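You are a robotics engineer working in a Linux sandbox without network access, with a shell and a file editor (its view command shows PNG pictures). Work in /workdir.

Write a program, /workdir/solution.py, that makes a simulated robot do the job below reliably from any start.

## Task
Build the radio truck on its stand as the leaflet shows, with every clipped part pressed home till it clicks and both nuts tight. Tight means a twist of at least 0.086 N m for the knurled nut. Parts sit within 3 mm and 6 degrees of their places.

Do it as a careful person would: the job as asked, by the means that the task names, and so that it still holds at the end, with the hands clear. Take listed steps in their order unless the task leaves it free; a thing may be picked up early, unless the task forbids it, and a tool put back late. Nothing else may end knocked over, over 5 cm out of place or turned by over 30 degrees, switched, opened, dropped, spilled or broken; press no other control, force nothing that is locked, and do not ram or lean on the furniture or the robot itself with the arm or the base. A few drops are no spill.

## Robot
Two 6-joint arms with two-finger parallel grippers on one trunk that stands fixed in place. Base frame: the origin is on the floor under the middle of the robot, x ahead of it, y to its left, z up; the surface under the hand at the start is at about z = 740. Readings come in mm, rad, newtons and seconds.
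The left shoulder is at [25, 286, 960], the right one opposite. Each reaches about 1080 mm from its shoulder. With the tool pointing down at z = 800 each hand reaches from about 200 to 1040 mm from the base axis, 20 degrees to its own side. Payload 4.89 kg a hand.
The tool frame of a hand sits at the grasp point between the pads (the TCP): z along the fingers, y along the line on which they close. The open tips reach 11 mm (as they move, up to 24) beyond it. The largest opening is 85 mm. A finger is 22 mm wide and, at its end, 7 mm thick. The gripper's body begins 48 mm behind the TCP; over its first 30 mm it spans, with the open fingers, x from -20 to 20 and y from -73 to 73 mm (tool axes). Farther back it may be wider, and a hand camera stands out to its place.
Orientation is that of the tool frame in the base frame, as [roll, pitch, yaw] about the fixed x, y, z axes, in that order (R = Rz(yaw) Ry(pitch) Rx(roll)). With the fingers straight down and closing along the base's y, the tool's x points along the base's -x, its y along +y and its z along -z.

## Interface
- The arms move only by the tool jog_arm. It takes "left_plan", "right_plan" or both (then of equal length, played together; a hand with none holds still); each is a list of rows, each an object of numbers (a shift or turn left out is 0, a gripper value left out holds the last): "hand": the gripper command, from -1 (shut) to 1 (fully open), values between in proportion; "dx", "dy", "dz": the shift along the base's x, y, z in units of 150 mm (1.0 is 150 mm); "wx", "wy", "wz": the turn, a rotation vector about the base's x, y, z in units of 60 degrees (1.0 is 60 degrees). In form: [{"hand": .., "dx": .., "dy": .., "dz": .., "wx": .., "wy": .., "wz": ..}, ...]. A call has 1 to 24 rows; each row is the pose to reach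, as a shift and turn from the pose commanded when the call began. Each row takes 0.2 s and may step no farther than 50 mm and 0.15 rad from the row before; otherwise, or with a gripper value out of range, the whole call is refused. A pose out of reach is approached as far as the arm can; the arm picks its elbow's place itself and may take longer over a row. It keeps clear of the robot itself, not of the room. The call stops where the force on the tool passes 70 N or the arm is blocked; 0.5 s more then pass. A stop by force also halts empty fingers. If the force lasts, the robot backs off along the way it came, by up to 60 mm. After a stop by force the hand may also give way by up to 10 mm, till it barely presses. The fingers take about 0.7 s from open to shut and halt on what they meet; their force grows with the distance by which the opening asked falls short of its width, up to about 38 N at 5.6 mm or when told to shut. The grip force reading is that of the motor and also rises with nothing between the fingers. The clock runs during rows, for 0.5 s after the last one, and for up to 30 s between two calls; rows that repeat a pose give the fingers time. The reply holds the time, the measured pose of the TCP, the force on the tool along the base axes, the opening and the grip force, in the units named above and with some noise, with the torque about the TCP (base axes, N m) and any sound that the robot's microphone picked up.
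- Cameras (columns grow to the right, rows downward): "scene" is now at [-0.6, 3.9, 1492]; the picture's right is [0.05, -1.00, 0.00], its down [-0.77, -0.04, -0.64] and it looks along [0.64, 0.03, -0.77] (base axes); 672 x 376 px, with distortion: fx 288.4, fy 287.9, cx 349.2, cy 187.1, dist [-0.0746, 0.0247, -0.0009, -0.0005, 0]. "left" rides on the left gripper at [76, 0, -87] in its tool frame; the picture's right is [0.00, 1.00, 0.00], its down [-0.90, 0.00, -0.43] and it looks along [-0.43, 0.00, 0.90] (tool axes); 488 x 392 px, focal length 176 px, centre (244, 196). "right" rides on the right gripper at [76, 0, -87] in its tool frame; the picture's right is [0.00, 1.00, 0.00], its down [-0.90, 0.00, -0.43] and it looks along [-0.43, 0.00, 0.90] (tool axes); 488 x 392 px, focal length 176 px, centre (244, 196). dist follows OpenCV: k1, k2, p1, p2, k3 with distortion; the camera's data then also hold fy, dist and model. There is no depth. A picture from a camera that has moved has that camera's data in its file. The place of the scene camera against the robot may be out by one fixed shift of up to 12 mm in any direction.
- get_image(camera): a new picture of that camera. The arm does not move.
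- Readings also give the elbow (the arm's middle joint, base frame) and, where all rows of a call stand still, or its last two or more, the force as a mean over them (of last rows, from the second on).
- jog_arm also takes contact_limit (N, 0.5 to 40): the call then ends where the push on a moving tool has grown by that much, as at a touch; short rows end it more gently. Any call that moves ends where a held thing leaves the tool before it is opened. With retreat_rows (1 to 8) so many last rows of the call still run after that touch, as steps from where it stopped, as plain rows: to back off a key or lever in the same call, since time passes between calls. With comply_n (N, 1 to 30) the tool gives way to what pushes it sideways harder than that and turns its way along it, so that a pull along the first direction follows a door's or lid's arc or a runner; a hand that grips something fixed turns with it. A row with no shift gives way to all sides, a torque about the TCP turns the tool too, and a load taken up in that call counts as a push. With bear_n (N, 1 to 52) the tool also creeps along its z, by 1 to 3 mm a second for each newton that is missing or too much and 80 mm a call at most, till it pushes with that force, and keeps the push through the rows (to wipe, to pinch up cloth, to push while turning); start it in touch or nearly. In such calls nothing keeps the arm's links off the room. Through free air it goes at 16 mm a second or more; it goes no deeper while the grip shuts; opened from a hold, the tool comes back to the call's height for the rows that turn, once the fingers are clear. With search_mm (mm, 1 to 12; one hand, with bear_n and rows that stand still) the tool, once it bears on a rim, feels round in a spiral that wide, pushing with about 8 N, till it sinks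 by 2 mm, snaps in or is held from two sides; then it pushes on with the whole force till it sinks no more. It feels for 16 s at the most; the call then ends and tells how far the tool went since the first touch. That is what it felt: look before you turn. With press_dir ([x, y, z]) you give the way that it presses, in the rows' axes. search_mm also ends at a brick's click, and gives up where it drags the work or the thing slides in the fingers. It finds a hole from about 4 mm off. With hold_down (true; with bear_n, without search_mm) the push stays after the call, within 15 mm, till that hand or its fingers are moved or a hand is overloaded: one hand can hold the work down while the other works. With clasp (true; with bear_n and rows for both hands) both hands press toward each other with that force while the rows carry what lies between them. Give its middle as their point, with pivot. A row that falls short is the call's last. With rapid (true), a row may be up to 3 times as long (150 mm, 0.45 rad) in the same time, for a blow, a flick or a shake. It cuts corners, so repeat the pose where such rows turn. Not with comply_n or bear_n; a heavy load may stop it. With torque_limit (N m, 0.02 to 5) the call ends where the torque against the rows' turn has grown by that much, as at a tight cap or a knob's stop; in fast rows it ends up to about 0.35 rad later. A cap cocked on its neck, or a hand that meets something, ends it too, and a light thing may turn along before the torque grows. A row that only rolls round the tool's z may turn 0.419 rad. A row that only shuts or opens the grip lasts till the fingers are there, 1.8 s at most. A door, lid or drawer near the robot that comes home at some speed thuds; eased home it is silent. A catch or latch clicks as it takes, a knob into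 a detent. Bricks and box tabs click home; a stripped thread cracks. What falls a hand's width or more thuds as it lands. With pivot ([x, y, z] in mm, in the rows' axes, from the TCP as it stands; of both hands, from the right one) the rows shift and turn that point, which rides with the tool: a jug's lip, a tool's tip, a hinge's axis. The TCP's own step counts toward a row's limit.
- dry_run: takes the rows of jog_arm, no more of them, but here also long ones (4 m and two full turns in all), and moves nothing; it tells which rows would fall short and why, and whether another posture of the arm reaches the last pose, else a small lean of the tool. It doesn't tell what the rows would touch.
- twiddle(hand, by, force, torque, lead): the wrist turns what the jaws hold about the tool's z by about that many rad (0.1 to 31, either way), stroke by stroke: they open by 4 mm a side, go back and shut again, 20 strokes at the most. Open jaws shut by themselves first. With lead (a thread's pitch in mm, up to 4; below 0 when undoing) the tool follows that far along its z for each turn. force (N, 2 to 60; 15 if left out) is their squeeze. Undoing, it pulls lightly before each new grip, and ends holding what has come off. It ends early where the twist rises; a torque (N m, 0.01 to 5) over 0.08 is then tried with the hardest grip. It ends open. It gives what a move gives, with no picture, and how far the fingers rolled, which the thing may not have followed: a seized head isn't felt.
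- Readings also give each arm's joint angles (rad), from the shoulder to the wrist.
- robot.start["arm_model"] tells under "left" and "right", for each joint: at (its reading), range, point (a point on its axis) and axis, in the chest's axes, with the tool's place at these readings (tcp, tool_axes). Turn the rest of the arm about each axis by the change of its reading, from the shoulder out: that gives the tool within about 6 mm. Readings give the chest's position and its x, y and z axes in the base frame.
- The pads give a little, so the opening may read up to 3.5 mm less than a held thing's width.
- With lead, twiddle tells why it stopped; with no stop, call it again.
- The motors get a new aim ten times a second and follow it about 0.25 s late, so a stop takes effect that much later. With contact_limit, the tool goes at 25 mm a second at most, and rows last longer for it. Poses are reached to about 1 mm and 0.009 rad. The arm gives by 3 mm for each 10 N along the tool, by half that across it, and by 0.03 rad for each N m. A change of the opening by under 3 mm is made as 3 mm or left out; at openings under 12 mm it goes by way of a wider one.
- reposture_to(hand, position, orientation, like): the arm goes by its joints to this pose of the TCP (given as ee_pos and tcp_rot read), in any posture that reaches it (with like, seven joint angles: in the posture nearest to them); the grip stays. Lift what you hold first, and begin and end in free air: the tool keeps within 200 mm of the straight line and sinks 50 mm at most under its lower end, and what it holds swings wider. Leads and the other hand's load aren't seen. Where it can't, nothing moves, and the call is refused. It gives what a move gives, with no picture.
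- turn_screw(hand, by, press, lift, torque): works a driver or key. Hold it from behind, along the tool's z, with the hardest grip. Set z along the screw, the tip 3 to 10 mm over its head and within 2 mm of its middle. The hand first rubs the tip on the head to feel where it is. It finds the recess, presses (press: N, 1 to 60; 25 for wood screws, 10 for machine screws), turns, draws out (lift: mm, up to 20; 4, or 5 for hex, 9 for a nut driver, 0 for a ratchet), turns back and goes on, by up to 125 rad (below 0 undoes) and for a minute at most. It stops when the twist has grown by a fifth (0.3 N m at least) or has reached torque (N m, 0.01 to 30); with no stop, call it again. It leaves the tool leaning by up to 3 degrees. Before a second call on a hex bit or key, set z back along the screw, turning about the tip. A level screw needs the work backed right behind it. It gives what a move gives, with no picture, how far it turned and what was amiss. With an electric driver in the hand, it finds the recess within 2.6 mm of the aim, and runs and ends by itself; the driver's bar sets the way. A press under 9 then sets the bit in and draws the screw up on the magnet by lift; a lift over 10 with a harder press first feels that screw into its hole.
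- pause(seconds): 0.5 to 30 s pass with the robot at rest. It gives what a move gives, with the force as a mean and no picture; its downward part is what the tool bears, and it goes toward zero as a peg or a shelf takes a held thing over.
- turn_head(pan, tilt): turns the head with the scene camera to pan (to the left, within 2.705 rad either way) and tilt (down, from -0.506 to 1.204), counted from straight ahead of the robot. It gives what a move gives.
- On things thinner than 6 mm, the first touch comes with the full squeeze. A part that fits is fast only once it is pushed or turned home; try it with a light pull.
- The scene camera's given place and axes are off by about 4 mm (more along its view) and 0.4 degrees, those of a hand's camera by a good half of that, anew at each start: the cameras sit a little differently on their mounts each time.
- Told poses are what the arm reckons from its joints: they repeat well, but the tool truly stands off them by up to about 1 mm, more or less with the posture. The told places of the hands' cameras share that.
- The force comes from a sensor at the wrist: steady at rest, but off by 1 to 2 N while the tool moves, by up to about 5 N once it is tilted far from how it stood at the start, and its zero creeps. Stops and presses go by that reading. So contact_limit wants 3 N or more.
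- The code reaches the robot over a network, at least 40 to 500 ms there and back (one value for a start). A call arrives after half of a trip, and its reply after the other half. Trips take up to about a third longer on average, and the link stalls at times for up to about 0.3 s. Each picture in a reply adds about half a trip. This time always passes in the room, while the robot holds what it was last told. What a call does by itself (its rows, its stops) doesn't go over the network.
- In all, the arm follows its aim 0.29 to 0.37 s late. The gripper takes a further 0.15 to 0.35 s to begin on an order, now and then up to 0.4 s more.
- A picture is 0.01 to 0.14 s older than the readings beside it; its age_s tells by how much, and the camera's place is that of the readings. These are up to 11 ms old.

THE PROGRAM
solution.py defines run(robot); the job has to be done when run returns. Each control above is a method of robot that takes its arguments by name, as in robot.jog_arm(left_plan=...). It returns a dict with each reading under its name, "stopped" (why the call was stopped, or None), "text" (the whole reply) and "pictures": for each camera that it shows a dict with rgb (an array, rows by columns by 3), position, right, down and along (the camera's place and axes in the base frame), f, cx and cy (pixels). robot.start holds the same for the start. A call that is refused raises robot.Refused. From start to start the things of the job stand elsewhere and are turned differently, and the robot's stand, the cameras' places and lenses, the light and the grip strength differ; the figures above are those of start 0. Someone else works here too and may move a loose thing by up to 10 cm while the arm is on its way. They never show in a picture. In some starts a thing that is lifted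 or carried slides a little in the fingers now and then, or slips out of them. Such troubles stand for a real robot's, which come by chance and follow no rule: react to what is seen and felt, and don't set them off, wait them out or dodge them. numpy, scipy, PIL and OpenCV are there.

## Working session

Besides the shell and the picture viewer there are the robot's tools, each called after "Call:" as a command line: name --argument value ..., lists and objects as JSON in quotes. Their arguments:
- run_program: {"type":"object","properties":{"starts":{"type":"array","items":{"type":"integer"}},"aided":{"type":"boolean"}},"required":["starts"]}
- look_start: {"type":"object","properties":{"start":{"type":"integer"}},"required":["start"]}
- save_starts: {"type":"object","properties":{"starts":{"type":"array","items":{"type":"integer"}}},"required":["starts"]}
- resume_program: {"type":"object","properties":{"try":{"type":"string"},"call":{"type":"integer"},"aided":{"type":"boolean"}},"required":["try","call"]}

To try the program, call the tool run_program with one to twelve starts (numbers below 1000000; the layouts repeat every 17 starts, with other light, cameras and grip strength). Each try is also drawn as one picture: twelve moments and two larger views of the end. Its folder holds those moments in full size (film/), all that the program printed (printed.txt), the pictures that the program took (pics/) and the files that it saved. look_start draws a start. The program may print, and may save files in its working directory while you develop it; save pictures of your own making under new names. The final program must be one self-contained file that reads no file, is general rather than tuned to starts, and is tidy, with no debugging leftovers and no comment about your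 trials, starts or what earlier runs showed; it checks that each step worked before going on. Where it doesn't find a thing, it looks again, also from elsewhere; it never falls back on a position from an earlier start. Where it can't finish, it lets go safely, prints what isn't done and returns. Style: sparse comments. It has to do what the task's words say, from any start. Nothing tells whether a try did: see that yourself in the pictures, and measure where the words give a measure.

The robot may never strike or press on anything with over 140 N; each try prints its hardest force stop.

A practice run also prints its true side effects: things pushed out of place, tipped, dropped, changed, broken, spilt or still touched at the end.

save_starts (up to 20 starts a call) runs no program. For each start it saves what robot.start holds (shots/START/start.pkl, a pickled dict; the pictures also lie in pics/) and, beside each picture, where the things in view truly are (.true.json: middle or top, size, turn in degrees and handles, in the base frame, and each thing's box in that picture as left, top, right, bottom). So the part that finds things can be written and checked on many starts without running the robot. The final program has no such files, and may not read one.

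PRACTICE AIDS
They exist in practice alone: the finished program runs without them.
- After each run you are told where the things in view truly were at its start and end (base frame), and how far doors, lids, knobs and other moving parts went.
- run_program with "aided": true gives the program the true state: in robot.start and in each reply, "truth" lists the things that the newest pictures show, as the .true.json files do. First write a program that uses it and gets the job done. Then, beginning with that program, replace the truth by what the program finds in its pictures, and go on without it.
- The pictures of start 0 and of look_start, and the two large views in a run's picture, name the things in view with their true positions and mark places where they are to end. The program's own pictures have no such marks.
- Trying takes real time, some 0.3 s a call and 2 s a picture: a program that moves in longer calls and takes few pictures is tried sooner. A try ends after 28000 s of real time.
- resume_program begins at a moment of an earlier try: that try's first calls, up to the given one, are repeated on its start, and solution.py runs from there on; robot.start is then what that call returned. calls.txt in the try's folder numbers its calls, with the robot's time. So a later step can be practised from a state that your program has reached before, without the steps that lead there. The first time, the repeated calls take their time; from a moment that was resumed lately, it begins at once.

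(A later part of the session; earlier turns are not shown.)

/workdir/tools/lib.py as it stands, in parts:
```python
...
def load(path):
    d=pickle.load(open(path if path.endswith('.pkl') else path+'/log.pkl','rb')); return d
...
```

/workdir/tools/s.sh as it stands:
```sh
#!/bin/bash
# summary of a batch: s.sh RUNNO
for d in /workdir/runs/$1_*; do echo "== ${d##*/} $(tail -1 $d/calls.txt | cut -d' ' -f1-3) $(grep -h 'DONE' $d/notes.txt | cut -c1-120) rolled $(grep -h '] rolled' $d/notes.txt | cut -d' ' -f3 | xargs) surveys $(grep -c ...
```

Call:
run_program --starts '[114,118,110,122,119,120,121,123,124,125,126,128]' --aided true

```text
start 114: the program ran to its end; ended at 2239 s after 1074 calls; force stops 0; side effects: none; picture: runs/038_start114/film.png
truly, at the start (base frame, mm): geared axle middle [757.0, 412.0, 784.0], turned -6.0 degrees; plain axle middle [789.0, 196.0, 784.0], turned 175.0 degrees; battery pack middle [764.0, 527.0, 763.0], turned -77.0 degrees; battery strap middle [560.0, 73.0, 760.0], turned -107.0 degrees; truck body middle [793.0, -215.0, 784.0], turned -90.0 degrees; truck motor middle [501.0, 234.0, 752.0], turned -32.0 degrees; axle keeper middle [498.0, 52.0, 752.0], turned 168.0 degrees; axle keeper middle [582.0, 520.0, 766.0], turned -67.0 degrees; steering servo middle [711.0, 553.0, 751.0], turned -178.0 degrees; receiver middle [542.0, 169.0, 748.0], turned -99.0 degrees; knurled nut middle [636.0, 172.0, 760.0], turned 160.0 degrees; knurled nut middle [611.0, -5.0, 760.0], turned -12.0 degrees; bumper middle [666.0, -236.0, 762.0], turned 140.0 degrees; bumper middle [799.0, 53.0, 762.0], turned 33.0 degrees; post stopper middle [632.0, -45.0, 761.0], turned -128.0 degrees; post stopper middle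 [673.0, -160.0, 761.0], turned 144.0 degrees
truly, at the end (base frame, mm): geared axle middle [684.0, 178.0, 794.0], turned -90.0 degrees; plain axle middle [683.0, 5.0, 794.0], turned 90.0 degrees; battery pack middle [684.0, 98.0, 790.0], turned -90.0 degrees; battery strap middle [683.0, 99.0, 806.0], turned -90.0 degrees; truck body middle [684.0, 91.0, 831.0], turned -90.0 degrees; truck motor middle [684.0, 158.0, 794.0], turned -90.0 degrees; axle keeper middle [684.0, 178.0, 809.0], turned -90.0 degrees; axle keeper middle [683.0, 5.0, 809.0], turned 90.0 degrees; steering servo middle [667.0, 35.0, 796.0], turned -91.0 degrees; receiver middle [698.0, 35.0, 789.0], turned -90.0 degrees; knurled nut middle [683.0, 137.0, 809.0], turned 23.0 degrees; bumper middle [684.0, 219.0, 789.0], turned -90.0 degrees; bumper middle [683.0, -39.0, 789.0], turned 90.0 degrees; post stopper middle [683.0, -14.0, 832.0], turned -125.0 degrees; post stopper middle [684.0, 196.0, 832.0], turned 171.0 degrees; spoiler middle [684.0, 167.0, 842.0], turned -90.0 degrees
undone []

start 118: the program ran to its end; ended at 2037 s after 1071 calls; force stops 0; side effects: none; picture: runs/038_start118/film.png
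truly, at the start (base frame, mm): geared axle middle [788.0, 351.0, 784.0], turned 151.0 degrees; plain axle middle [445.0, 358.0, 770.0], turned 168.0 degrees; battery pack middle [726.0, 484.0, 763.0], turned 121.0 degrees; battery strap middle [796.0, 58.0, 760.0], turned -96.0 degrees; truck body middle [819.0, -319.0, 783.0], turned 126.0 degrees; truck motor middle [652.0, 516.0, 752.0], turned -67.0 degrees; axle keeper middle [510.0, 93.0, 759.0], turned 64.0 degrees; axle keeper middle [581.0, 513.0, 750.0], turned -92.0 degrees; steering servo middle [555.0, 354.0, 760.0], turned -149.0 degrees; receiver middle [726.0, 88.0, 762.0], turned -99.0 degrees; knurled nut middle [793.0, -119.0, 760.0], turned -45.0 degrees; knurled nut middle [507.0, 16.0, 760.0], turned 57.0 degrees; bumper middle [542.0, -361.0, 762.0], turned -57.0 degrees; bumper middle [594.0, -237.0, 762.0], turned 88.0 degrees; post stopper middle [640.0, -136.0, 761.0], turned -173.0 degrees; post stopper middle [776.0, 177.0, 761.0], turned -118.0 degrees
truly, at the end (base frame, mm): geared axle middle [633.0, 128.0, 794.0], turned -89.0 degrees; plain axle middle [634.0, -45.0, 794.0], turned 91.0 degrees; truck body middle [634.0, 40.0, 831.0], turned -90.0 degrees; bumper middle [633.0, 169.0, 789.0], turned -90.0 degrees; bumper middle [634.0, -89.0, 789.0], turned -90.0 degrees; post stopper middle [633.0, 146.0, 832.0], turned 151.0 degrees; post stopper middle [634.0, -64.0, 832.0], turned -144.0 degrees; spoiler middle [633.0, 116.0, 842.0], turned -90.0 degrees; lamp bar middle [634.0, 36.0, 861.0], turned -90.0 degrees; aerial tube middle [661.0, -26.0, 888.0], turned -134.0 degrees
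undone []

start 110: the program ran to its end; ended at 2096 s after 1008 calls; force stops 0; side effects: none; picture: runs/038_start110/film.png
truly, at the start (base frame, mm): geared axle middle [533.0, 550.0, 770.0], turned -69.0 degrees; plain axle middle [725.0, 300.0, 784.0], turned -90.0 degrees; battery pack middle [586.0, 159.0, 763.0], turned 165.0 degrees; battery strap middle [719.0, 104.0, 760.0], turned -13.0 degrees; truck body middle [783.0, -406.0, 784.0], turned 135.0 degrees; truck motor middle [761.0, 403.0, 766.0], turned 77.0 degrees; axle keeper middle [489.0, 172.0, 759.0], turned -76.0 degrees; axle keeper middle [832.0, 310.0, 750.0], turned 4.0 degrees; steering servo middle [487.0, 67.0, 751.0], turned -7.0 degrees; receiver middle [459.0, 284.0, 748.0], turned 12.0 degrees; knurled nut middle [729.0, 6.0, 760.0], turned -70.0 degrees; knurled nut middle [461.0, -134.0, 746.0], turned 141.0 degrees; bumper middle [557.0, -36.0, 762.0], turned 153.0 degrees; bumper middle [730.0, -179.0, 762.0], turned -6.0 degrees; post stopper middle [683.0, -211.0, 761.0], turned 149.0 degrees; post stopper middle [795.0, 138.0, 761.0], turned 96.0 degrees
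truly, at the end (base frame, mm): geared axle middle [632.0, 78.0, 794.0], turned 91.0 degrees; plain axle middle [634.0, -95.0, 794.0], turned 91.0 degrees; truck body middle [633.0, -10.0, 831.0], turned -89.0 degrees; bumper middle [632.0, 119.0, 789.0], turned -89.0 degrees; bumper middle [634.0, -139.0, 789.0], turned 90.0 degrees; post stopper middle [634.0, -114.0, 832.0], turned 82.0 degrees; spoiler middle [632.0, 66.0, 842.0], turned -89.0 degrees; lamp bar middle [633.0, -14.0, 861.0], turned -89.0 degrees; aerial tube middle [661.0, -76.0, 888.0], turned -53.0 degrees
undone []

start 122: the program ran to its end; ended at 2157 s after 1006 calls; force stops 0; side effects: none; picture: runs/038_start122/film.png
truly, at the start (base frame, mm): geared axle middle [510.0, 355.0, 770.0], turned 177.0 degrees; plain axle middle [802.0, 83.0, 784.0], turned -163.0 degrees; battery pack middle [685.0, 333.0, 763.0], turned 166.0 degrees; battery strap middle [547.0, 165.0, 759.0], turned -3.0 degrees; truck body middle [793.0, -315.0, 784.0], turned -90.0 degrees; truck motor middle [502.0, 228.0, 752.0], turned 50.0 degrees; axle keeper middle [804.0, 428.0, 766.0], turned 113.0 degrees; axle keeper middle [798.0, 200.0, 766.0], turned -57.0 degrees; steering servo middle [750.0, 301.0, 760.0], turned 83.0 degrees; receiver middle [535.0, 121.0, 748.0], turned -11.0 degrees; knurled nut middle [621.0, 80.0, 760.0], turned 75.0 degrees; bumper middle [704.0, -218.0, 762.0], turned -32.0 degrees; bumper middle [814.0, -41.0, 762.0], turned 2.0 degrees; post stopper middle [642.0, -145.0, 761.0], turned 78.0 degrees; post stopper middle [573.0, -216.0, 761.0], turned 95.0 degrees; spoiler middle [712.0, -342.0, 771.0], turned -169.0 degrees
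truly, at the end (base frame, mm): geared axle middle [683.0, 79.0, 794.0], turned -89.0 degrees; plain axle middle [684.0, -95.0, 794.0], turned 90.0 degrees; truck body middle [684.0, -10.0, 831.0], turned -90.0 degrees; bumper middle [683.0, -138.0, 789.0], turned -90.0 degrees; bumper middle [684.0, 120.0, 789.0], turned 90.0 degrees; post stopper middle [683.0, -113.0, 832.0], turned 53.0 degrees; post stopper middle [683.0, 97.0, 832.0], turned 119.0 degrees; spoiler middle [684.0, 66.0, 842.0], turned -90.0 degrees; lamp bar middle [684.0, -14.0, 861.0], turned -90.0 degrees; aerial tube middle [711.0, -76.0, 888.0], turned -10.0 degrees
undone []

start 119: the program ran to its end; ended at 2160 s after 1198 calls; force stops 0; side effects: none; picture: runs/038_start119/film.png
truly, at the start (base frame, mm): geared axle middle [643.0, 257.0, 784.0], turned -7.0 degrees; plain axle middle [546.0, 477.0, 778.0], turned -17.0 degrees; battery pack middle [450.0, 255.0, 762.0], turned 134.0 degrees; battery strap middle [750.0, 391.0, 760.0], turned -97.0 degrees; truck body middle [783.0, -306.0, 780.0], turned -119.0 degrees; truck motor middle [472.0, 368.0, 766.0], turned 88.0 degrees; axle keeper middle [499.0, 95.0, 766.0], turned 31.0 degrees; axle keeper middle [466.0, 471.0, 759.0], turned 171.0 degrees; steering servo middle [427.0, 333.0, 755.0], turned 109.0 degrees; receiver middle [429.0, 75.0, 748.0], turned 174.0 degrees; knurled nut middle [406.0, -37.0, 746.0], turned 69.0 degrees; knurled nut middle [639.0, -17.0, 760.0], turned 81.0 degrees; bumper middle [559.0, -204.0, 762.0], turned 159.0 degrees; bumper middle [449.0, -282.0, 760.0], turned -71.0 degrees; post stopper middle [640.0, -230.0, 761.0], turned 103.0 degrees; post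 stopper middle [495.0, -32.0, 761.0], turned 117.0 degrees
truly, at the end (base frame, mm): geared axle middle [583.0, 129.0, 794.0], turned -90.0 degrees; plain axle middle [584.0, -44.0, 794.0], turned -90.0 degrees; battery pack middle [583.0, 49.0, 790.0], turned 91.0 degrees; battery strap middle [584.0, 48.0, 806.0], turned 90.0 degrees; truck body middle [583.0, 41.0, 831.0], turned -90.0 degrees; axle keeper middle [584.0, -44.0, 809.0], turned 90.0 degrees; steering servo middle [567.0, -14.0, 796.0], turned -90.0 degrees; receiver middle [598.0, -14.0, 789.0], turned 90.0 degrees; knurled nut middle [583.0, 10.0, 809.0], turned 157.0 degrees; bumper middle [583.0, 170.0, 789.0], turned 90.0 degrees; bumper middle [584.0, -88.0, 789.0], turned -90.0 degrees; post stopper middle [584.0, -63.0, 832.0], turned 41.0 degrees; post stopper middle [583.0, 147.0, 832.0], turned 124.0 degrees; spoiler middle [583.0, 117.0, 842.0], turned -90.0 degrees; lamp bar middle [583.0, 37.0, 861.0], turned -90.0 degrees; aerial tube middle [611.0, -25.0, 888.0], turned -63.0 degrees
undone []

start 120: the program ran to its end; ended at 475 s after 468 calls; force stops 0; side effects: none; picture: runs/038_start120/film.png
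truly, at the start (base frame, mm): geared axle middle [725.0, 215.0, 784.0], turned -90.0 degrees; plain axle middle [815.0, 314.0, 778.0], turned 109.0 degrees; battery pack middle [461.0, 206.0, 749.0], turned -16.0 degrees; battery strap middle [735.0, -126.0, 760.0], turned -53.0 degrees; truck body middle [816.0, -341.0, 783.0], turned 136.0 degrees; truck motor middle [531.0, 364.0, 766.0], turned -42.0 degrees; axle keeper middle [469.0, -25.0, 752.0], turned -46.0 degrees; axle keeper middle [597.0, 427.0, 759.0], turned -164.0 degrees; steering servo middle [466.0, 277.0, 746.0], turned -147.0 degrees; receiver middle [545.0, 16.0, 762.0], turned -95.0 degrees; knurled nut middle [458.0, 156.0, 746.0], turned 66.0 degrees; knurled nut middle [672.0, -309.0, 760.0], turned 179.0 degrees; bumper middle [487.0, -257.0, 748.0], turned 3.0 degrees; bumper middle [541.0, -409.0, 762.0], turned 6.0 degrees; post stopper middle [560.0, 107.0, 761.0], turned 151.0 degrees; post stopper middle [675.0, 132.0, 761.0], turned -37.0 degrees
truly, at the end (base frame, mm): geared axle middle [725.0, 215.0, 784.0], turned -90.0 degrees; plain axle middle [815.0, 314.0, 778.0], turned 109.0 degrees; battery pack middle [461.0, 206.0, 749.0], turned -16.0 degrees; battery strap middle [735.0, -126.0, 760.0], turned -54.0 degrees; truck body middle [816.0, -341.0, 783.0], turned 136.0 degrees; truck motor middle [634.0, 58.0, 794.0], turned -90.0 degrees; axle keeper middle [469.0, -25.0, 752.0], turned -46.0 degrees; axle keeper middle [597.0, 427.0, 759.0], turned -164.0 degrees; steering servo middle [466.0, 277.0, 746.0], turned -147.0 degrees; receiver middle [566.0, -249.0, 762.0], turned 180.0 degrees; knurled nut middle [458.0, 156.0, 746.0], turned 66.0 degrees; bumper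 middle [487.0, -257.0, 748.0], turned 3.0 degrees; bumper middle [541.0, -409.0, 762.0], turned 6.0 degrees; post stopper middle [567.0, 326.0, 761.0], turned 169.0 degrees; spoiler middle [641.0, -389.0, 771.0], turned 158.0 degrees; lamp bar middle [495.0, -149.0, 756.0], turned 99.0 degrees
undone ['geared axle', 'plain axle', 'keeper', 'keeper', 'receiver', 'servo', 'battery', 'strap', 'nut', 'nut', 'bumper', 'bumper', 'body', 'stopper', 'stopper', 'aerial', 'lamp bar', 'spoiler']

start 121: the program ran to its end; ended at 2446 s after 1426 calls; force stops 0; side effects: none; picture: runs/038_start121/film.png
truly, at the start (base frame, mm): geared axle middle [450.0, 191.0, 770.0], turned -166.0 degrees; plain axle middle [725.0, 300.0, 784.0], turned -90.0 degrees; battery pack middle [477.0, 384.0, 756.0], turned 49.0 degrees; battery strap middle [545.0, 30.0, 760.0], turned 58.0 degrees; truck body middle [743.0, -315.0, 784.0], turned -90.0 degrees; truck motor middle [750.0, 372.0, 766.0], turned 170.0 degrees; axle keeper middle [675.0, 440.0, 759.0], turned 130.0 degrees; axle keeper middle [587.0, 200.0, 766.0], turned 165.0 degrees; steering servo middle [501.0, 457.0, 746.0], turned -9.0 degrees; receiver middle [546.0, 464.0, 753.0], turned 161.0 degrees; knurled nut middle [543.0, 145.0, 760.0], turned 79.0 degrees; knurled nut middle [576.0, -252.0, 760.0], turned -41.0 degrees; bumper middle [477.0, 7.0, 748.0], turned -37.0 degrees; bumper middle [479.0, -89.0, 749.0], turned 65.0 degrees; post stopper middle [792.0, -66.0, 761.0], turned 94.0 degrees; post stopper middle [678.0, -313.0, 761.0], turned 129.0 degrees
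truly, at the end (base frame, mm): geared axle middle [635.0, 78.0, 794.0], turned -90.0 degrees; plain axle middle [633.0, -95.0, 796.0], turned -90.0 degrees; battery pack middle [633.0, -2.0, 791.0], turned -90.0 degrees; battery strap middle [633.0, -2.0, 807.0], turned -90.0 degrees; truck body middle [748.0, -308.0, 784.0], turned -90.0 degrees; truck motor middle [634.0, 59.0, 794.0], turned -91.0 degrees; axle keeper middle [632.0, -95.0, 811.0], turned 90.0 degrees; axle keeper middle [634.0, 78.0, 809.0], turned 89.0 degrees; steering servo middle [617.0, -65.0, 798.0], turned -90.0 degrees; receiver middle [648.0, -66.0, 791.0], turned -90.0 degrees; knurled nut middle [633.0, 37.0, 810.0], turned -7.0 degrees; knurled nut middle [633.0, -41.0, 811.0], turned 4.0 degrees; bumper middle [634.0, 118.0, 789.0], turned -90.0 degrees; bumper middle [632.0, -139.0, 792.0], turned 90.0 degrees; post stopper middle [678.0, -313.0, 761.0], turned 129.0 degrees; spoiler middle [834.0, -328.0, 757.0], turned -9.0 degrees
undone ['body', 'stopper', 'stopper', 'aerial', 'lamp bar', 'spoiler']

start 123: the program ran to its end; ended at 1504 s after 1197 calls; force stops 0; side effects: none; picture: runs/038_start123/film.png
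truly, at the start (base frame, mm): geared axle middle [825.0, 315.0, 784.0], turned -90.0 degrees; plain axle middle [872.0, 442.0, 784.0], turned -128.0 degrees; battery pack middle [588.0, 202.0, 758.0], turned 168.0 degrees; battery strap middle [796.0, 195.0, 760.0], turned -116.0 degrees; truck body middle [844.0, -262.0, 784.0], turned -91.0 degrees; truck motor middle [672.0, 618.0, 752.0], turned -86.0 degrees; axle keeper middle [592.0, 339.0, 752.0], turned -1.0 degrees; axle keeper middle [563.0, 426.0, 752.0], turned 107.0 degrees; steering servo middle [865.0, 159.0, 760.0], turned -45.0 degrees; receiver middle [657.0, 223.0, 762.0], turned -88.0 degrees; knurled nut middle [807.0, 68.0, 760.0], turned 74.0 degrees; knurled nut middle [726.0, -78.0, 760.0], turned 155.0 degrees; bumper middle [656.0, -161.0, 762.0], turned -69.0 degrees; bumper middle [593.0, -18.0, 757.0], turned -38.0 degrees; post stopper middle [548.0, 1.0, 747.0], turned -66.0 degrees; post stopper middle [803.0, 119.0, 761.0], turned -70.0 degrees
truly, at the end (base frame, mm): geared axle middle [733.0, 178.0, 794.0], turned -89.0 degrees; plain axle middle [734.0, 5.0, 794.0], turned 90.0 degrees; battery pack middle [733.0, 98.0, 790.0], turned 90.0 degrees; battery strap middle [733.0, 98.0, 806.0], turned 91.0 degrees; truck body middle [844.0, -262.0, 784.0], turned -91.0 degrees; truck motor middle [733.0, 158.0, 794.0], turned -91.0 degrees; axle keeper middle [733.0, 178.0, 809.0], turned -90.0 degrees; axle keeper middle [733.0, 5.0, 809.0], turned 90.0 degrees; steering servo middle [717.0, 35.0, 796.0], turned -90.0 degrees; receiver middle [748.0, 35.0, 789.0], turned -90.0 degrees; knurled nut middle [733.0, 137.0, 809.0], turned 109.0 degrees; knurled nut middle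 [733.0, 59.0, 813.0], turned -53.0 degrees; bumper middle [656.0, -161.0, 762.0], turned -69.0 degrees; bumper middle [576.0, -11.0, 749.0], turned 42.0 degrees; post stopper middle [548.0, 1.0, 747.0], turned -66.0 degrees; post stopper middle [703.0, 427.0, 761.0], turned -94.0 degrees
undone ['nut', 'bumper', 'bumper', 'body', 'stopper', 'stopper', 'aerial', 'lamp bar', 'spoiler']

start 124: the program ran to its end; ended at 1766 s after 1094 calls; force stops 0; side effects: none; picture: runs/038_start124/film.png
truly, at the start (base frame, mm): geared axle middle [566.0, 264.0, 778.0], turned -86.0 degrees; plain axle middle [844.0, 534.0, 778.0], turned -1.0 degrees; battery pack middle [636.0, 511.0, 763.0], turned -175.0 degrees; battery strap middle [843.0, 246.0, 760.0], turned 97.0 degrees; truck body middle [872.0, -266.0, 784.0], turned -118.0 degrees; truck motor middle [788.0, 355.0, 766.0], turned 99.0 degrees; axle keeper middle [592.0, 359.0, 759.0], turned -68.0 degrees; axle keeper middle [749.0, 562.0, 752.0], turned -97.0 degrees; steering servo middle [614.0, 457.0, 760.0], turned 167.0 degrees; receiver middle [795.0, 254.0, 762.0], turned 14.0 degrees; knurled nut middle [538.0, 37.0, 746.0], turned 131.0 degrees; knurled nut middle [674.0, 155.0, 760.0], turned -128.0 degrees; bumper middle [636.0, 88.0, 762.0], turned -148.0 degrees; bumper middle [612.0, -297.0, 762.0], turned -13.0 degrees; post stopper middle [841.0, -44.0, 761.0], turned -176.0 degrees; post stopper middle [811.0, -15.0, 761.0], turned -13.0 degrees
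truly, at the end (base frame, mm): geared axle middle [733.0, 176.0, 794.0], turned -90.0 degrees; plain axle middle [734.0, 4.0, 796.0], turned -90.0 degrees; battery pack middle [733.0, 97.0, 791.0], turned 90.0 degrees; battery strap middle [733.0, 97.0, 807.0], turned -90.0 degrees; truck body middle [872.0, -266.0, 784.0], turned -118.0 degrees; truck motor middle [734.0, 158.0, 794.0], turned -91.0 degrees; axle keeper middle [733.0, 4.0, 811.0], turned -90.0 degrees; axle keeper middle [733.0, 177.0, 809.0], turned 90.0 degrees; steering servo middle [717.0, 34.0, 798.0], turned -90.0 degrees; receiver middle [748.0, 34.0, 791.0], turned -90.0 degrees; knurled nut middle [733.0, 58.0, 815.0], turned -44.0 degrees; bumper middle [636.0, 88.0, 762.0], turned -148.0 degrees; bumper middle [612.0, -297.0, 762.0], turned -13.0 degrees; post stopper middle [841.0, -44.0, 761.0], turned -176.0 degrees; post stopper middle [824.0, -136.0, 761.0], turned -24.0 degrees; spoiler middle [575.0, -95.0, 758.0], turned 73.0 degrees
undone ['nut', 'bumper', 'bumper', 'body', 'stopper', 'stopper', 'aerial', 'lamp bar', 'spoiler']

start 125: the program ran to its end; ended at 2449 s after 1139 calls; force stops 0; side effects: none; picture: runs/038_start125/film.png
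truly, at the start (base frame, mm): geared axle middle [417.0, 251.0, 778.0], turned -79.0 degrees; plain axle middle [702.0, 437.0, 784.0], turned -101.0 degrees; battery pack middle [696.0, 525.0, 763.0], turned -25.0 degrees; battery strap middle [669.0, -28.0, 760.0], turned -101.0 degrees; truck body middle [696.0, -243.0, 784.0], turned 88.0 degrees; truck motor middle [502.0, 566.0, 752.0], turned 63.0 degrees; axle keeper middle [566.0, 441.0, 765.0], turned -176.0 degrees; axle keeper middle [427.0, 109.0, 752.0], turned 165.0 degrees; steering servo middle [652.0, 212.0, 760.0], turned 129.0 degrees; receiver middle [483.0, 378.0, 762.0], turned -105.0 degrees; knurled nut middle [717.0, 187.0, 760.0], turned -60.0 degrees; knurled nut middle [702.0, 144.0, 760.0], turned -100.0 degrees; bumper middle [516.0, 99.0, 762.0], turned -83.0 degrees; bumper middle [432.0, -121.0, 756.0], turned 67.0 degrees; post stopper middle [638.0, 161.0, 761.0], turned 148.0 degrees; post stopper middle [766.0, -169.0, 747.0], turned -158.0 degrees
truly, at the end (base frame, mm): geared axle middle [583.0, 178.0, 794.0], turned -90.0 degrees; plain axle middle [584.0, 5.0, 794.0], turned 90.0 degrees; truck body middle [583.0, 90.0, 831.0], turned -90.0 degrees; bumper middle [583.0, -39.0, 789.0], turned -90.0 degrees; bumper middle [583.0, 219.0, 789.0], turned 90.0 degrees; post stopper middle [583.0, -14.0, 832.0], turned 135.0 degrees; spoiler middle [583.0, 166.0, 842.0], turned -90.0 degrees; lamp bar middle [583.0, 86.0, 861.0], turned -90.0 degrees; aerial tube middle [610.0, 24.0, 888.0], turned -60.0 degrees
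undone []

start 126: the program ran to its end; ended at 2055 s after 981 calls; force stops 0; side effects: none; picture: runs/038_start126/film.png
truly, at the start (base frame, mm): geared axle middle [675.0, 215.0, 784.0], turned -90.0 degrees; plain axle middle [403.0, 311.0, 777.0], turned 117.0 degrees; battery pack middle [497.0, 463.0, 757.0], turned -107.0 degrees; battery strap middle [499.0, 40.0, 760.0], turned 37.0 degrees; truck body middle [784.0, -348.0, 782.0], turned 170.0 degrees; truck motor middle [633.0, 437.0, 766.0], turned -96.0 degrees; axle keeper middle [408.0, 4.0, 752.0], turned 40.0 degrees; axle keeper middle [610.0, 298.0, 766.0], turned 100.0 degrees; steering servo middle [422.0, 151.0, 746.0], turned -109.0 degrees; receiver middle [778.0, 299.0, 748.0], turned 114.0 degrees; knurled nut middle [475.0, 146.0, 760.0], turned 77.0 degrees; knurled nut middle [720.0, 82.0, 760.0], turned 32.0 degrees; bumper middle [413.0, -79.0, 748.0], turned 170.0 degrees; bumper middle [651.0, -133.0, 762.0], turned 176.0 degrees; post stopper middle [750.0, -176.0, 761.0], turned -147.0 degrees; post stopper middle [590.0, -447.0, 761.0], turned -176.0 degrees
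truly, at the end (base frame, mm): geared axle middle [582.0, 79.0, 796.0], turned -89.0 degrees; plain axle middle [585.0, -94.0, 794.0], turned 91.0 degrees; truck body middle [584.0, -10.0, 833.0], turned -90.0 degrees; bumper middle [582.0, 120.0, 792.0], turned -89.0 degrees; bumper middle [584.0, -138.0, 789.0], turned -90.0 degrees; post stopper middle [582.0, 96.0, 835.0], turned -123.0 degrees; post stopper middle [584.0, -114.0, 833.0], turned -133.0 degrees; spoiler middle [583.0, 66.0, 845.0], turned -90.0 degrees; lamp bar middle [584.0, -14.0, 862.0], turned -89.0 degrees; aerial tube middle [611.0, -76.0, 888.0], turned -53.0 degrees
undone []

start 128: the program ran to its end; ended at 2069 s after 1274 calls; force stops 0; side effects: none; picture: runs/038_start128/film.png
truly, at the start (base frame, mm): geared axle middle [775.0, 265.0, 784.0], turned -90.0 degrees; plain axle middle [550.0, 223.0, 778.0], turned 119.0 degrees; battery pack middle [798.0, 461.0, 763.0], turned 74.0 degrees; battery strap middle [802.0, 49.0, 760.0], turned 58.0 degrees; truck body middle [793.0, -265.0, 784.0], turned -90.0 degrees; truck motor middle [518.0, 328.0, 752.0], turned 65.0 degrees; axle keeper middle [593.0, 26.0, 766.0], turned -73.0 degrees; axle keeper middle [510.0, 392.0, 752.0], turned -76.0 degrees; steering servo middle [801.0, 399.0, 760.0], turned -121.0 degrees; receiver middle [699.0, 516.0, 748.0], turned -79.0 degrees; knurled nut middle [658.0, -139.0, 760.0], turned 120.0 degrees; knurled nut middle [852.0, -262.0, 760.0], turned 95.0 degrees; bumper middle [609.0, 105.0, 762.0], turned -175.0 degrees; bumper middle [537.0, -182.0, 756.0], turned 55.0 degrees; post stopper middle [563.0, -66.0, 761.0], turned 98.0 degrees;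 post stopper middle [518.0, 60.0, 747.0], turned -7.0 degrees
truly, at the end (base frame, mm): geared axle middle [682.0, 128.0, 794.0], turned -90.0 degrees; plain axle middle [683.0, -45.0, 794.0], turned 91.0 degrees; truck body middle [683.0, 40.0, 831.0], turned -90.0 degrees; bumper middle [682.0, 169.0, 789.0], turned -89.0 degrees; bumper middle [684.0, -89.0, 789.0], turned 90.0 degrees; post stopper middle [684.0, -64.0, 832.0], turned 110.0 degrees; post stopper middle [682.0, 146.0, 832.0], turned 18.0 degrees; spoiler middle [682.0, 116.0, 842.0], turned -90.0 degrees; lamp bar middle [683.0, 36.0, 861.0], turned -90.0 degrees; aerial tube middle [710.0, -26.0, 888.0], turned -12.0 degrees
undone []
```

```bash
cd /workdir; tools/s.sh 038
```

```text
== 038_start110 1008 2095.4 s [1008] DONE [] cpu 183 rolled 37.8 37.9 surveys 1
[186] !! TROUBLE the left arm has no clear way
[428] !! TROUBLE the left arm has no clear way
== 038_start114 1074 2238.9 s [1074] DONE [] cpu 209 rolled 37.8 38.2 surveys 1
[275] !! TROUBLE the left arm has no clear way
[486] !! TROUBLE the left arm has no clear way
[536] !! TROUBLE the left arm has no clear way
[572] !! TROUBLE the left arm has no clear way
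== 038_start118 1071 2036.6 s [1071] DONE [] cpu 232 rolled 38.2 38.2 surveys 1
[121] !! TROUBLE the left arm has no clear way
[183] !! TROUBLE the left arm has no clear way
[330] !! TROUBLE the left arm has no clear way
[390] !! TROUBLE the left arm has no clear way
[403] !! TROUBLE the left arm has no clear way
[555] !! TROUBLE the left arm has no clear way
[787] !! TROUBLE the right arm has no clear way
[1046] !! TROUBLE the right arm has no clear way
== 038_start119 1198 2159.9 s [1198] DONE [] cpu 235 rolled 37.9 37.8 surveys 2
[198] !! TROUBLE the nut has slipped in the fingers
[276] !! TROUBLE the left arm has no clear way
[558] !! TROUBLE the left arm has no clear way
[887] !! TROUBLE the right arm has no clear way
[1097] !! TROUBLE the right arm has no clear way
== 038_start120 468 474.5 s [468] DONE ['geared axle', 'plain axle', 'keeper', 'keeper', 'receiver', 'servo', 'battery', 'strap', 'nut', 'nut', 'bum rolled  surveys 1
[147] !! TROUBLE the left arm has no clear way
[210] !! TROUBLE the left arm has no clear way
[250] !! TROUBLE the left arm has no clear way
[262] !! TROUBLE the left arm has no clear way
[274] !! TROUBLE the left arm has no clear way
[286] !! TROUBLE the left arm has no clear way
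[298] !! TROUBLE the left arm has no clear way
[310] !! TROUBLE the left arm has no clear way
[322] !! TROUBLE the left arm has no clear way
[334] !! TROUBLE the left arm has no clear way
[346] !! TROUBLE the left arm has no clear way
[358] !! TROUBLE the left arm has no clear way
[370] !! TROUBLE the left arm has no clear way
[382] !! TROUBLE the left arm has no clear way
== 038_start121 1426 2445.6 s [1426] DONE ['body', 'stopper', 'stopper', 'aerial', 'lamp bar', 'spoiler'] cpu 345 rolled 37.8 37.8 surveys 2
[147] !! TROUBLE the left arm has no clear way
[213] !! TROUBLE the left arm has no clear way
[225] !! TROUBLE the left arm has no clear way
[291] !! TROUBLE the left arm has no clear way
[479] !! TROUBLE the left arm has no clear way
[515] !! TROUBLE the left arm has no clear way
[944] !! TROUBLE the right arm has no clear way
[989] !! TROUBLE the right arm has no clear way
[1001] !! TROUBLE the right arm has no clear way
[1013] !! TROUBLE the right arm has no clear way
[1103] !! TROUBLE the right arm has no clear way
[1115] !! TROUBLE the right arm has no clear way
[1127] !! TROUBLE the right arm has no clear way
[1217] !! TROUBLE the right arm has no clear way
== 038_start122 1006 2157.2 s [1006] DONE [] cpu 221 rolled 37.8 38.0 surveys 1
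[273] !! TROUBLE the left arm has no clear way
[755] !! TAKE OFF body
[771] fast -0.4 [-0.5 -0.3 -3.7]
[792] fast 1.1 [0.5 -0.4 -1.4]
[950] !! TROUBLE the right arm has no clear way
== 038_start123 1197 1504.2 s [1197] DONE ['nut', 'bumper', 'bumper', 'body', 'stopper', 'stopper', 'aerial', 'lamp bar', 'spoiler'] cpu 239 rolled 38.2 surveys 3
[98] !! TROUBLE the motor has been moved
[206] !! TROUBLE the motor has slipped in the fingers
[406] !! TROUBLE the left arm has no clear way
[418] !! TROUBLE the left arm has no clear way
[430] !! TROUBLE the left arm has no clear way
[442] !! TROUBLE the left arm has no clear way
[454] !! TROUBLE the left arm has no clear way
[466] !! TROUBLE the left arm has no clear way
[478] !! TROUBLE the left arm has no clear way
[603] !! TROUBLE the left arm has no clear way
[796] off aim [3. 2.6 0.5 0. -0.5 0.5] [-0.4 0.5 0.8]
[911] !! TROUBLE the right arm has no clear way
[942] !! TROUBLE the left arm has no clear way
[955] !! TROUBLE the left arm has no clear way
== 038_start124 1094 1766.2 s [1094] DONE ['nut', 'bumper', 'bumper', 'body', 'stopper', 'stopper', 'aerial', 'lamp bar', 'spoiler'] cpu 284 rolled 38.2 surveys 1
[115] !! TROUBLE the left arm has no clear way
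[196] !! TROUBLE the left arm has no clear way
[209] !! TROUBLE the left arm has no clear way
[498] !! TROUBLE the left arm has no clear way
[558] !! TROUBLE the left arm has no clear way
[627] !! TROUBLE the left arm has no clear way
[647] !! TROUBLE the left arm has no clear way
[677] !! TROUBLE the left arm has no clear way
[827] !! TROUBLE the left arm has no clear way
[840] !! TROUBLE the left arm has no clear way
[852] !! TROUBLE the left arm has no clear way
[864] !! TROUBLE the left arm has no clear way
[876] !! TROUBLE the left arm has no clear way
[888] !! TROUBLE the left arm has no clear way
== 038_start125 1139 2448.5 s [1139] DONE [] cpu 271 rolled 37.8 38.1 surveys 1
[224] !! TROUBLE the right arm has no clear way
[246] !! TROUBLE the left arm has no clear way
[352] !! TROUBLE the left arm has no clear way
[837] !! TROUBLE the right arm has no clear way
[865] !! TROUBLE the right arm has no clear way
[877] !! TROUBLE the right arm has no clear way
[898] !! TROUBLE the left arm has no clear way
[1053] !! TROUBLE the right arm has no clear way
== 038_start126 981 2055.0 s [981] DONE [] cpu 200 rolled 37.8 37.6 surveys 1
[121] !! TROUBLE the left arm has no clear way
[134] !! TROUBLE the left arm has no clear way
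[835] !! TROUBLE the right arm has no clear way
[890] !! TROUBLE the right arm has no clear way
== 038_start128 1274 2068.7 s [1274] DONE [] cpu 251 rolled 37.9 37.8 surveys 3
[196] !! TROUBLE the right arm has no clear way
[202] !! TROUBLE the lamp bar has been moved
[226] !! TROUBLE the right arm has no clear way
[279] !! TROUBLE the right arm has no clear way
[322] !! TROUBLE the left arm has no clear way
[368] !! TROUBLE the left arm has no clear way
[780] !! TROUBLE the right arm has no clear way
[792] !! TROUBLE the right arm has no clear way
[804] !! TROUBLE the right arm has no clear way
[816] !! TROUBLE the right arm has no clear way
[828] !! TROUBLE the right arm has no clear way
[837] !! TROUBLE the left arm has no clear way
[868] !! TROUBLE the right arm has no clear way
```

```bash
cd /workdir; cat > /tmp/z.py <<'E'
import pickle,sys
for run in sys.argv[1:]:
    d=pickle.load(open(f'/workdir/runs/{run}/log.pkl','rb')); last=None
    print(run)
    for i,e in enumerate(d['log']):
        ax={t['name']:t['centre'] for t in e['truth'] or [] if t['name'] in('plain axle','geared axle') and abs(t['centre'][2]-794)<6}
        for n,c in ax.items():
            if last is None: last={}
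            if n not in last or max(abs(a-b) for a,b in zip(c,last[n]))>1.5 or abs(c[2]-last[n][2])>0.9: print('  view',i,'call',e['call'],n,c); last[n]=c
E
python3 /tmp/z.py 038_start121 038_start124 038_start126
```

```text
038_start121
  view 48 call 192 geared axle [633.0, 78.0, 794.0]
  view 54 call 242 plain axle [634.0, -95.0, 794.0]
  view 138 call 633 plain axle [634.0, -97.0, 796.0]
  view 155 call 778 geared axle [633.0, 76.0, 794.0]
  view 170 call 926 geared axle [635.0, 77.0, 794.0]
  view 175 call 971 plain axle [633.0, -95.0, 796.0]
038_start124
  view 69 call 316 geared axle [734.0, 177.0, 794.0]
  view 80 call 369 plain axle [733.0, 5.0, 794.0]
  view 138 call 793 geared axle [732.0, 178.0, 794.0]
  view 138 call 793 plain axle [735.0, 5.0, 794.0]
038_start126
  view 48 call 206 geared axle [584.0, 78.0, 794.0]
  view 59 call 259 plain axle [584.0, -95.0, 794.0]
  view 122 call 719 geared axle [582.0, 79.0, 794.0]
```

```bash
cd /workdir; awk -F'[][]' '$2>=590 && $2<=640' runs/038_start121/notes.txt | cut -c1-200; echo; awk -F'[][]' '$2>=780 && $2<=830' runs/038_start124/notes.txt | cut -c1-200; echo;  awk -F'[][]' '$2>=660' runs/038_start126/notes.txt | grep -v "  borne" | cut -c1-160 | grep -E "truck|touch|checkpoint|rolled|twid|seated|fingert"
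```

```text
[590] examine servo [128, 129, 130] [-466. -131.8 -35. ] [90. -0. 80.3] s0.55 m0.88 moved 0.4
[590] -- lay open servo left [0. 22.2 6.9] [180. -60. -90.] 23 9.6
[591] > dry_run {}  | every row is in reach
[593] hover 131 [-0. 0.9 -0. -0.1 -0. 0.2] s0.60 l61 [0.6 0. ]
[596] gripped 23.2 23 [0.2 0. -0.3] [-0.4 0. 0.7]
[598] > dry_run {}  | every row is in reach
[601] held 132 servo [-0.4 -0.1 -0.5 -0.3 1. 0.2] s0.70 l65 [0.9 0. ] first 0.00
[603] put [-396. 114. -11.3] [9.9 0. -60. ] [0.4 -0.2 -0.2] [0.1 0.4 -0.3]
[606] > dry_run {}  | every row is in reach
[609] > dry_run {}  | every row is in reach
[612] > dry_run {}  | every row is in reach
[614] examine servo [133, 134, 135] [-393. 115.7 -12. ] [-0. 0. -59.8] s0.51 m0.81 moved 3.6
[614] -- mount servo left [0. 0. 16.5] [180. 0. 0.] 12 4.6
[615] > dry_run {}  | every row is in reach
[617] hover 136 [0.5 0.3 0. 0. -0. -0.3] s0.65 l64 [0.9 0.1]
[620] gripped 12.0 12 [-0.7 -0. 0.2] [0.2 -0.4 0.1]
[622] > dry_run {}  | every row is in reach
[624] held 137 servo [-0.6 0. -0.3 0. -1. -0.1] s0.56 l45 [-0.1 0. ] first 0.00
[624] truck [-0.1 -0.1 0.1 -0. -0. 0.1] s0.50 l692
[626] > jog_arm {'contact_limit': 4}  | heard: snap
[626] touch [-0.1 0.6 2.9] [-0.5 0.6 -1.9]
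[627] borne [-0.2 0. 1.9] [-2.2 1.4 5.1]
[630] ======== checkpoint 7 battery cpu 145
[631] > dry_run {}  | every row is in reach
[634] > dry_run {}  | every row is in reach
[637] > dry_run {}  | every row is in reach
[639] examine battery [138, 139, 140] [-393.8 -155.6 -23.8] [-10.4 -9.3 139.3] s0.52 m0.78 moved 1.7
[639] -- mount battery left [0. 0. 20.6] [180. 0. 180.] 32 1.8
[640] > dry_run {}  | every row is in reach

[782] > twiddle {'by': 2.6, 'force': 15, 'torque': 0.125, 'lead': 0.05} the twist at the wrist rose to the torque asked for | fingers rolled: 1.78 strokes: 3
[782] twiddled 1.78 [-47.2 1. 50.6] [-179.7 -0. -58.6] 24.8 [0.1 0.6 -0.1]
[786] > twiddle {'by': 2.6, 'force': 15, 'torque': 0.125, 'lead': 0.05} the twist at the wrist rose to the torque asked for | fingers rolled: 0.017 strokes: 2
[786] twiddled 0.017 [-47.3 0.1 51. ] [179.9 -0.1 -21.9] 24.8 [-0.4 0.4 -0.3]
[787] rolled 38.2
[788] ======== checkpoint 10 nut cpu 239
[789] > dry_run {}  | every row is in reach
[791] > dry_run {}  | every row is in reach
[794] > dry_run {}  | every row is in reach
[797] > dry_run {}  | every row is in reach
[799] examine nut [138, 139, 140] [-60. -186.1 -34.5] [-0. -0. -93.9] s0.66 m0.72 moved 0.1
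[799] -- mount nut left [0. 0. 23.5] [180. 0. 180.] 15.6 1.8
[800] > dry_run {}  | every row is in reach
[802] hover 141 [0.3 0.1 -0. 0. -0. -0. ] s0.69 l33 [0.8 0. ]
[805] gripped 15.6 15.6 [0.1 0. -0.8] [0.8 0.3 1. ]
[807] > dry_run {}  | every row is in reach
[809] held 142 nut [-0.4 -0. 0.4 -0. 0.3 0. ] s0.52 l25 [0.1 0. ] first 0.00
[809] truck [0.3 -0.3 -0. -0. -0. 0.7] s0.61 l995
[811] touch [-0.1 -0.1 4.9] [1. 0.4 -0.4]
[812] borne [-0.2 -0.3 1. ] [-0.3 0.9 6.8]
[827] !! TROUBLE the left arm has no clear way

[678] truck [-0.1 0. -0.1 -0. -0. -0.1] s0.43 l843
[680] touch [-0.1 -0.3 -0.5] [1.3 0.5 -0.4]
[686] ======== checkpoint 12 bumper cpu 137
[705] truck [-0.5 0.2 -0.1 0. 0. 0.1] s0.47 l424
[708] touch [0.1 -0.1 10.4] [1.1 0.5 -1. ]
[716] ======== checkpoint 13 body cpu 143
[736] truck [0.7 0.2 0. -0. 0. 0.5] s0.59 l42
[738] touch [-0.1 0. -0.1] [0.6 0.8 -0.4]
[743] seated body 127 [-0.4 0.7 0.7 -1. 0. 0.1] s0.48 l409 set()
[743] ======== checkpoint 14 stopper cpu 152
[762] truck [0.5 -0.2 0.1 -0. 0. -0.1] s0.39 l838
[764] touch [0.5 0.4 0.8] [0.7 0.5 0. ]
[772] fingertips [0.1 0.2 0.6] [0.5 0.4 0.3]
[778] ======== checkpoint 15 stopper cpu 156
[797] truck [0.2 -0.2 -0.1 0. -0. -0.2] s0.44 l861
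[799] touch [-0. 0.2 9.3] [0.4 1.5 -0.1]
[808] fingertips [-0.6 0.2 1.6] [1.1 1.1 0.3]
[814] ======== checkpoint 16 aerial cpu 162
[850] truck [-0.6 0.1 -0. -0. -0. 0.1] s0.44 l524
[852] touch [-0.1 -0.2 12.1] [1.6 2.3 0.4]
[860] ======== checkpoint 17 lamp bar cpu 177
[920] truck [-0.7 -0.2 0.2 -0.1 -0. -0. ] s0.52 l653
[922] touch [0.2 -0.1 2.7] [-1.8 0.4 2. ]
[928] ======== checkpoint 18 spoiler cpu 192
[973] truck [1.1 -0.5 -0.1 0. 0. 0. ] s0.48 l1045
[975] touch [0.3 -0.2 4. ] [1.1 0.7 -7.1]
```

```bash
cd /workdir; awk -F'[][]' '$2>=812 && $2<=830' runs/038_start124/notes.txt | cut -c1-260; grep -h "dry_run" runs/038*/notes.txt | sed 's/.*| //; s/[0-9.]\+/N/g; s/\(N, \)*N/N/g' | sort | uniq -c | sort -rn | cut -c1-220 | head -20;  awk -F'[][]' '$2>=970' runs/038_start126/notes.txt | cut -c1-160
```

```text
[812] borne [-0.2 -0.3 1. ] [-0.3 0.9 6.8]
[827] !! TROUBLE the left arm has no clear way
   2177 every row is in reach
[971] > dry_run {}  | every row is in reach
[973] held 162 spoiler [-0.3 0. 0.8 -0.1 -0.4 0. ] s0.53 l182 [0.3 0. ] first 0.00
[973] truck [1.1 -0.5 -0.1 0. 0. 0. ] s0.48 l1045
[975] > jog_arm {'contact_limit': 4}  | heard: snap
[975] touch [0.3 -0.2 4. ] [1.1 0.7 -7.1]
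[976] borne [1. 0.6 1.2] [-1.5 -1.3 6. ]
[980] > dry_run {}  | every row is in reach
[981] DONE [] cpu 200
```

```bash
cd /workdir; ls; ls src tools dev; wc -l src/*.py; ls runs | tail -20
```

```text
dev
pics
runs
shots
solution.py
src
start0
tools
v
dev:
dry.py
e1.py
e2.py
e3.py
e4.py
full.py
nut.py
peek.py
reach.py
rec.py
res.py
survey.py
wall.py
x.py

src:
a_geometry.py
b1_models.py
b2_gripper.py
b3_bench.py
b4_parts.py
c_vision.py
d_arm.py
e_scene.py
g_find.py
h_grasp.py
i_look.py
j_build.py
z_run.py

tools:
ba.py
build.py
d7.py
ed.py
fit0.py
geo.py
hist.py
lib.py
lint.py
m.py
mock.py
n.sh
ortho.py
s.sh
x0.py
   213 src/a_geometry.py
   138 src/b1_models.py
    29 src/b2_gripper.py
    36 src/b3_bench.py
    74 src/b4_parts.py
   286 src/c_vision.py
   162 src/d_arm.py
   163 src/e_scene.py
   146 src/g_find.py
   196 src/h_grasp.py
   182 src/i_look.py
   387 src/j_build.py
    12 src/z_run.py
  2024 total
035_start114
035_start115
035_start116
035_start117
035_start118
035_start122
036_start122
037_start110
038_start110
038_start114
038_start118
038_start119
038_start120
038_start121
038_start122
038_start123
038_start124
038_start125
038_start126
038_start128
```

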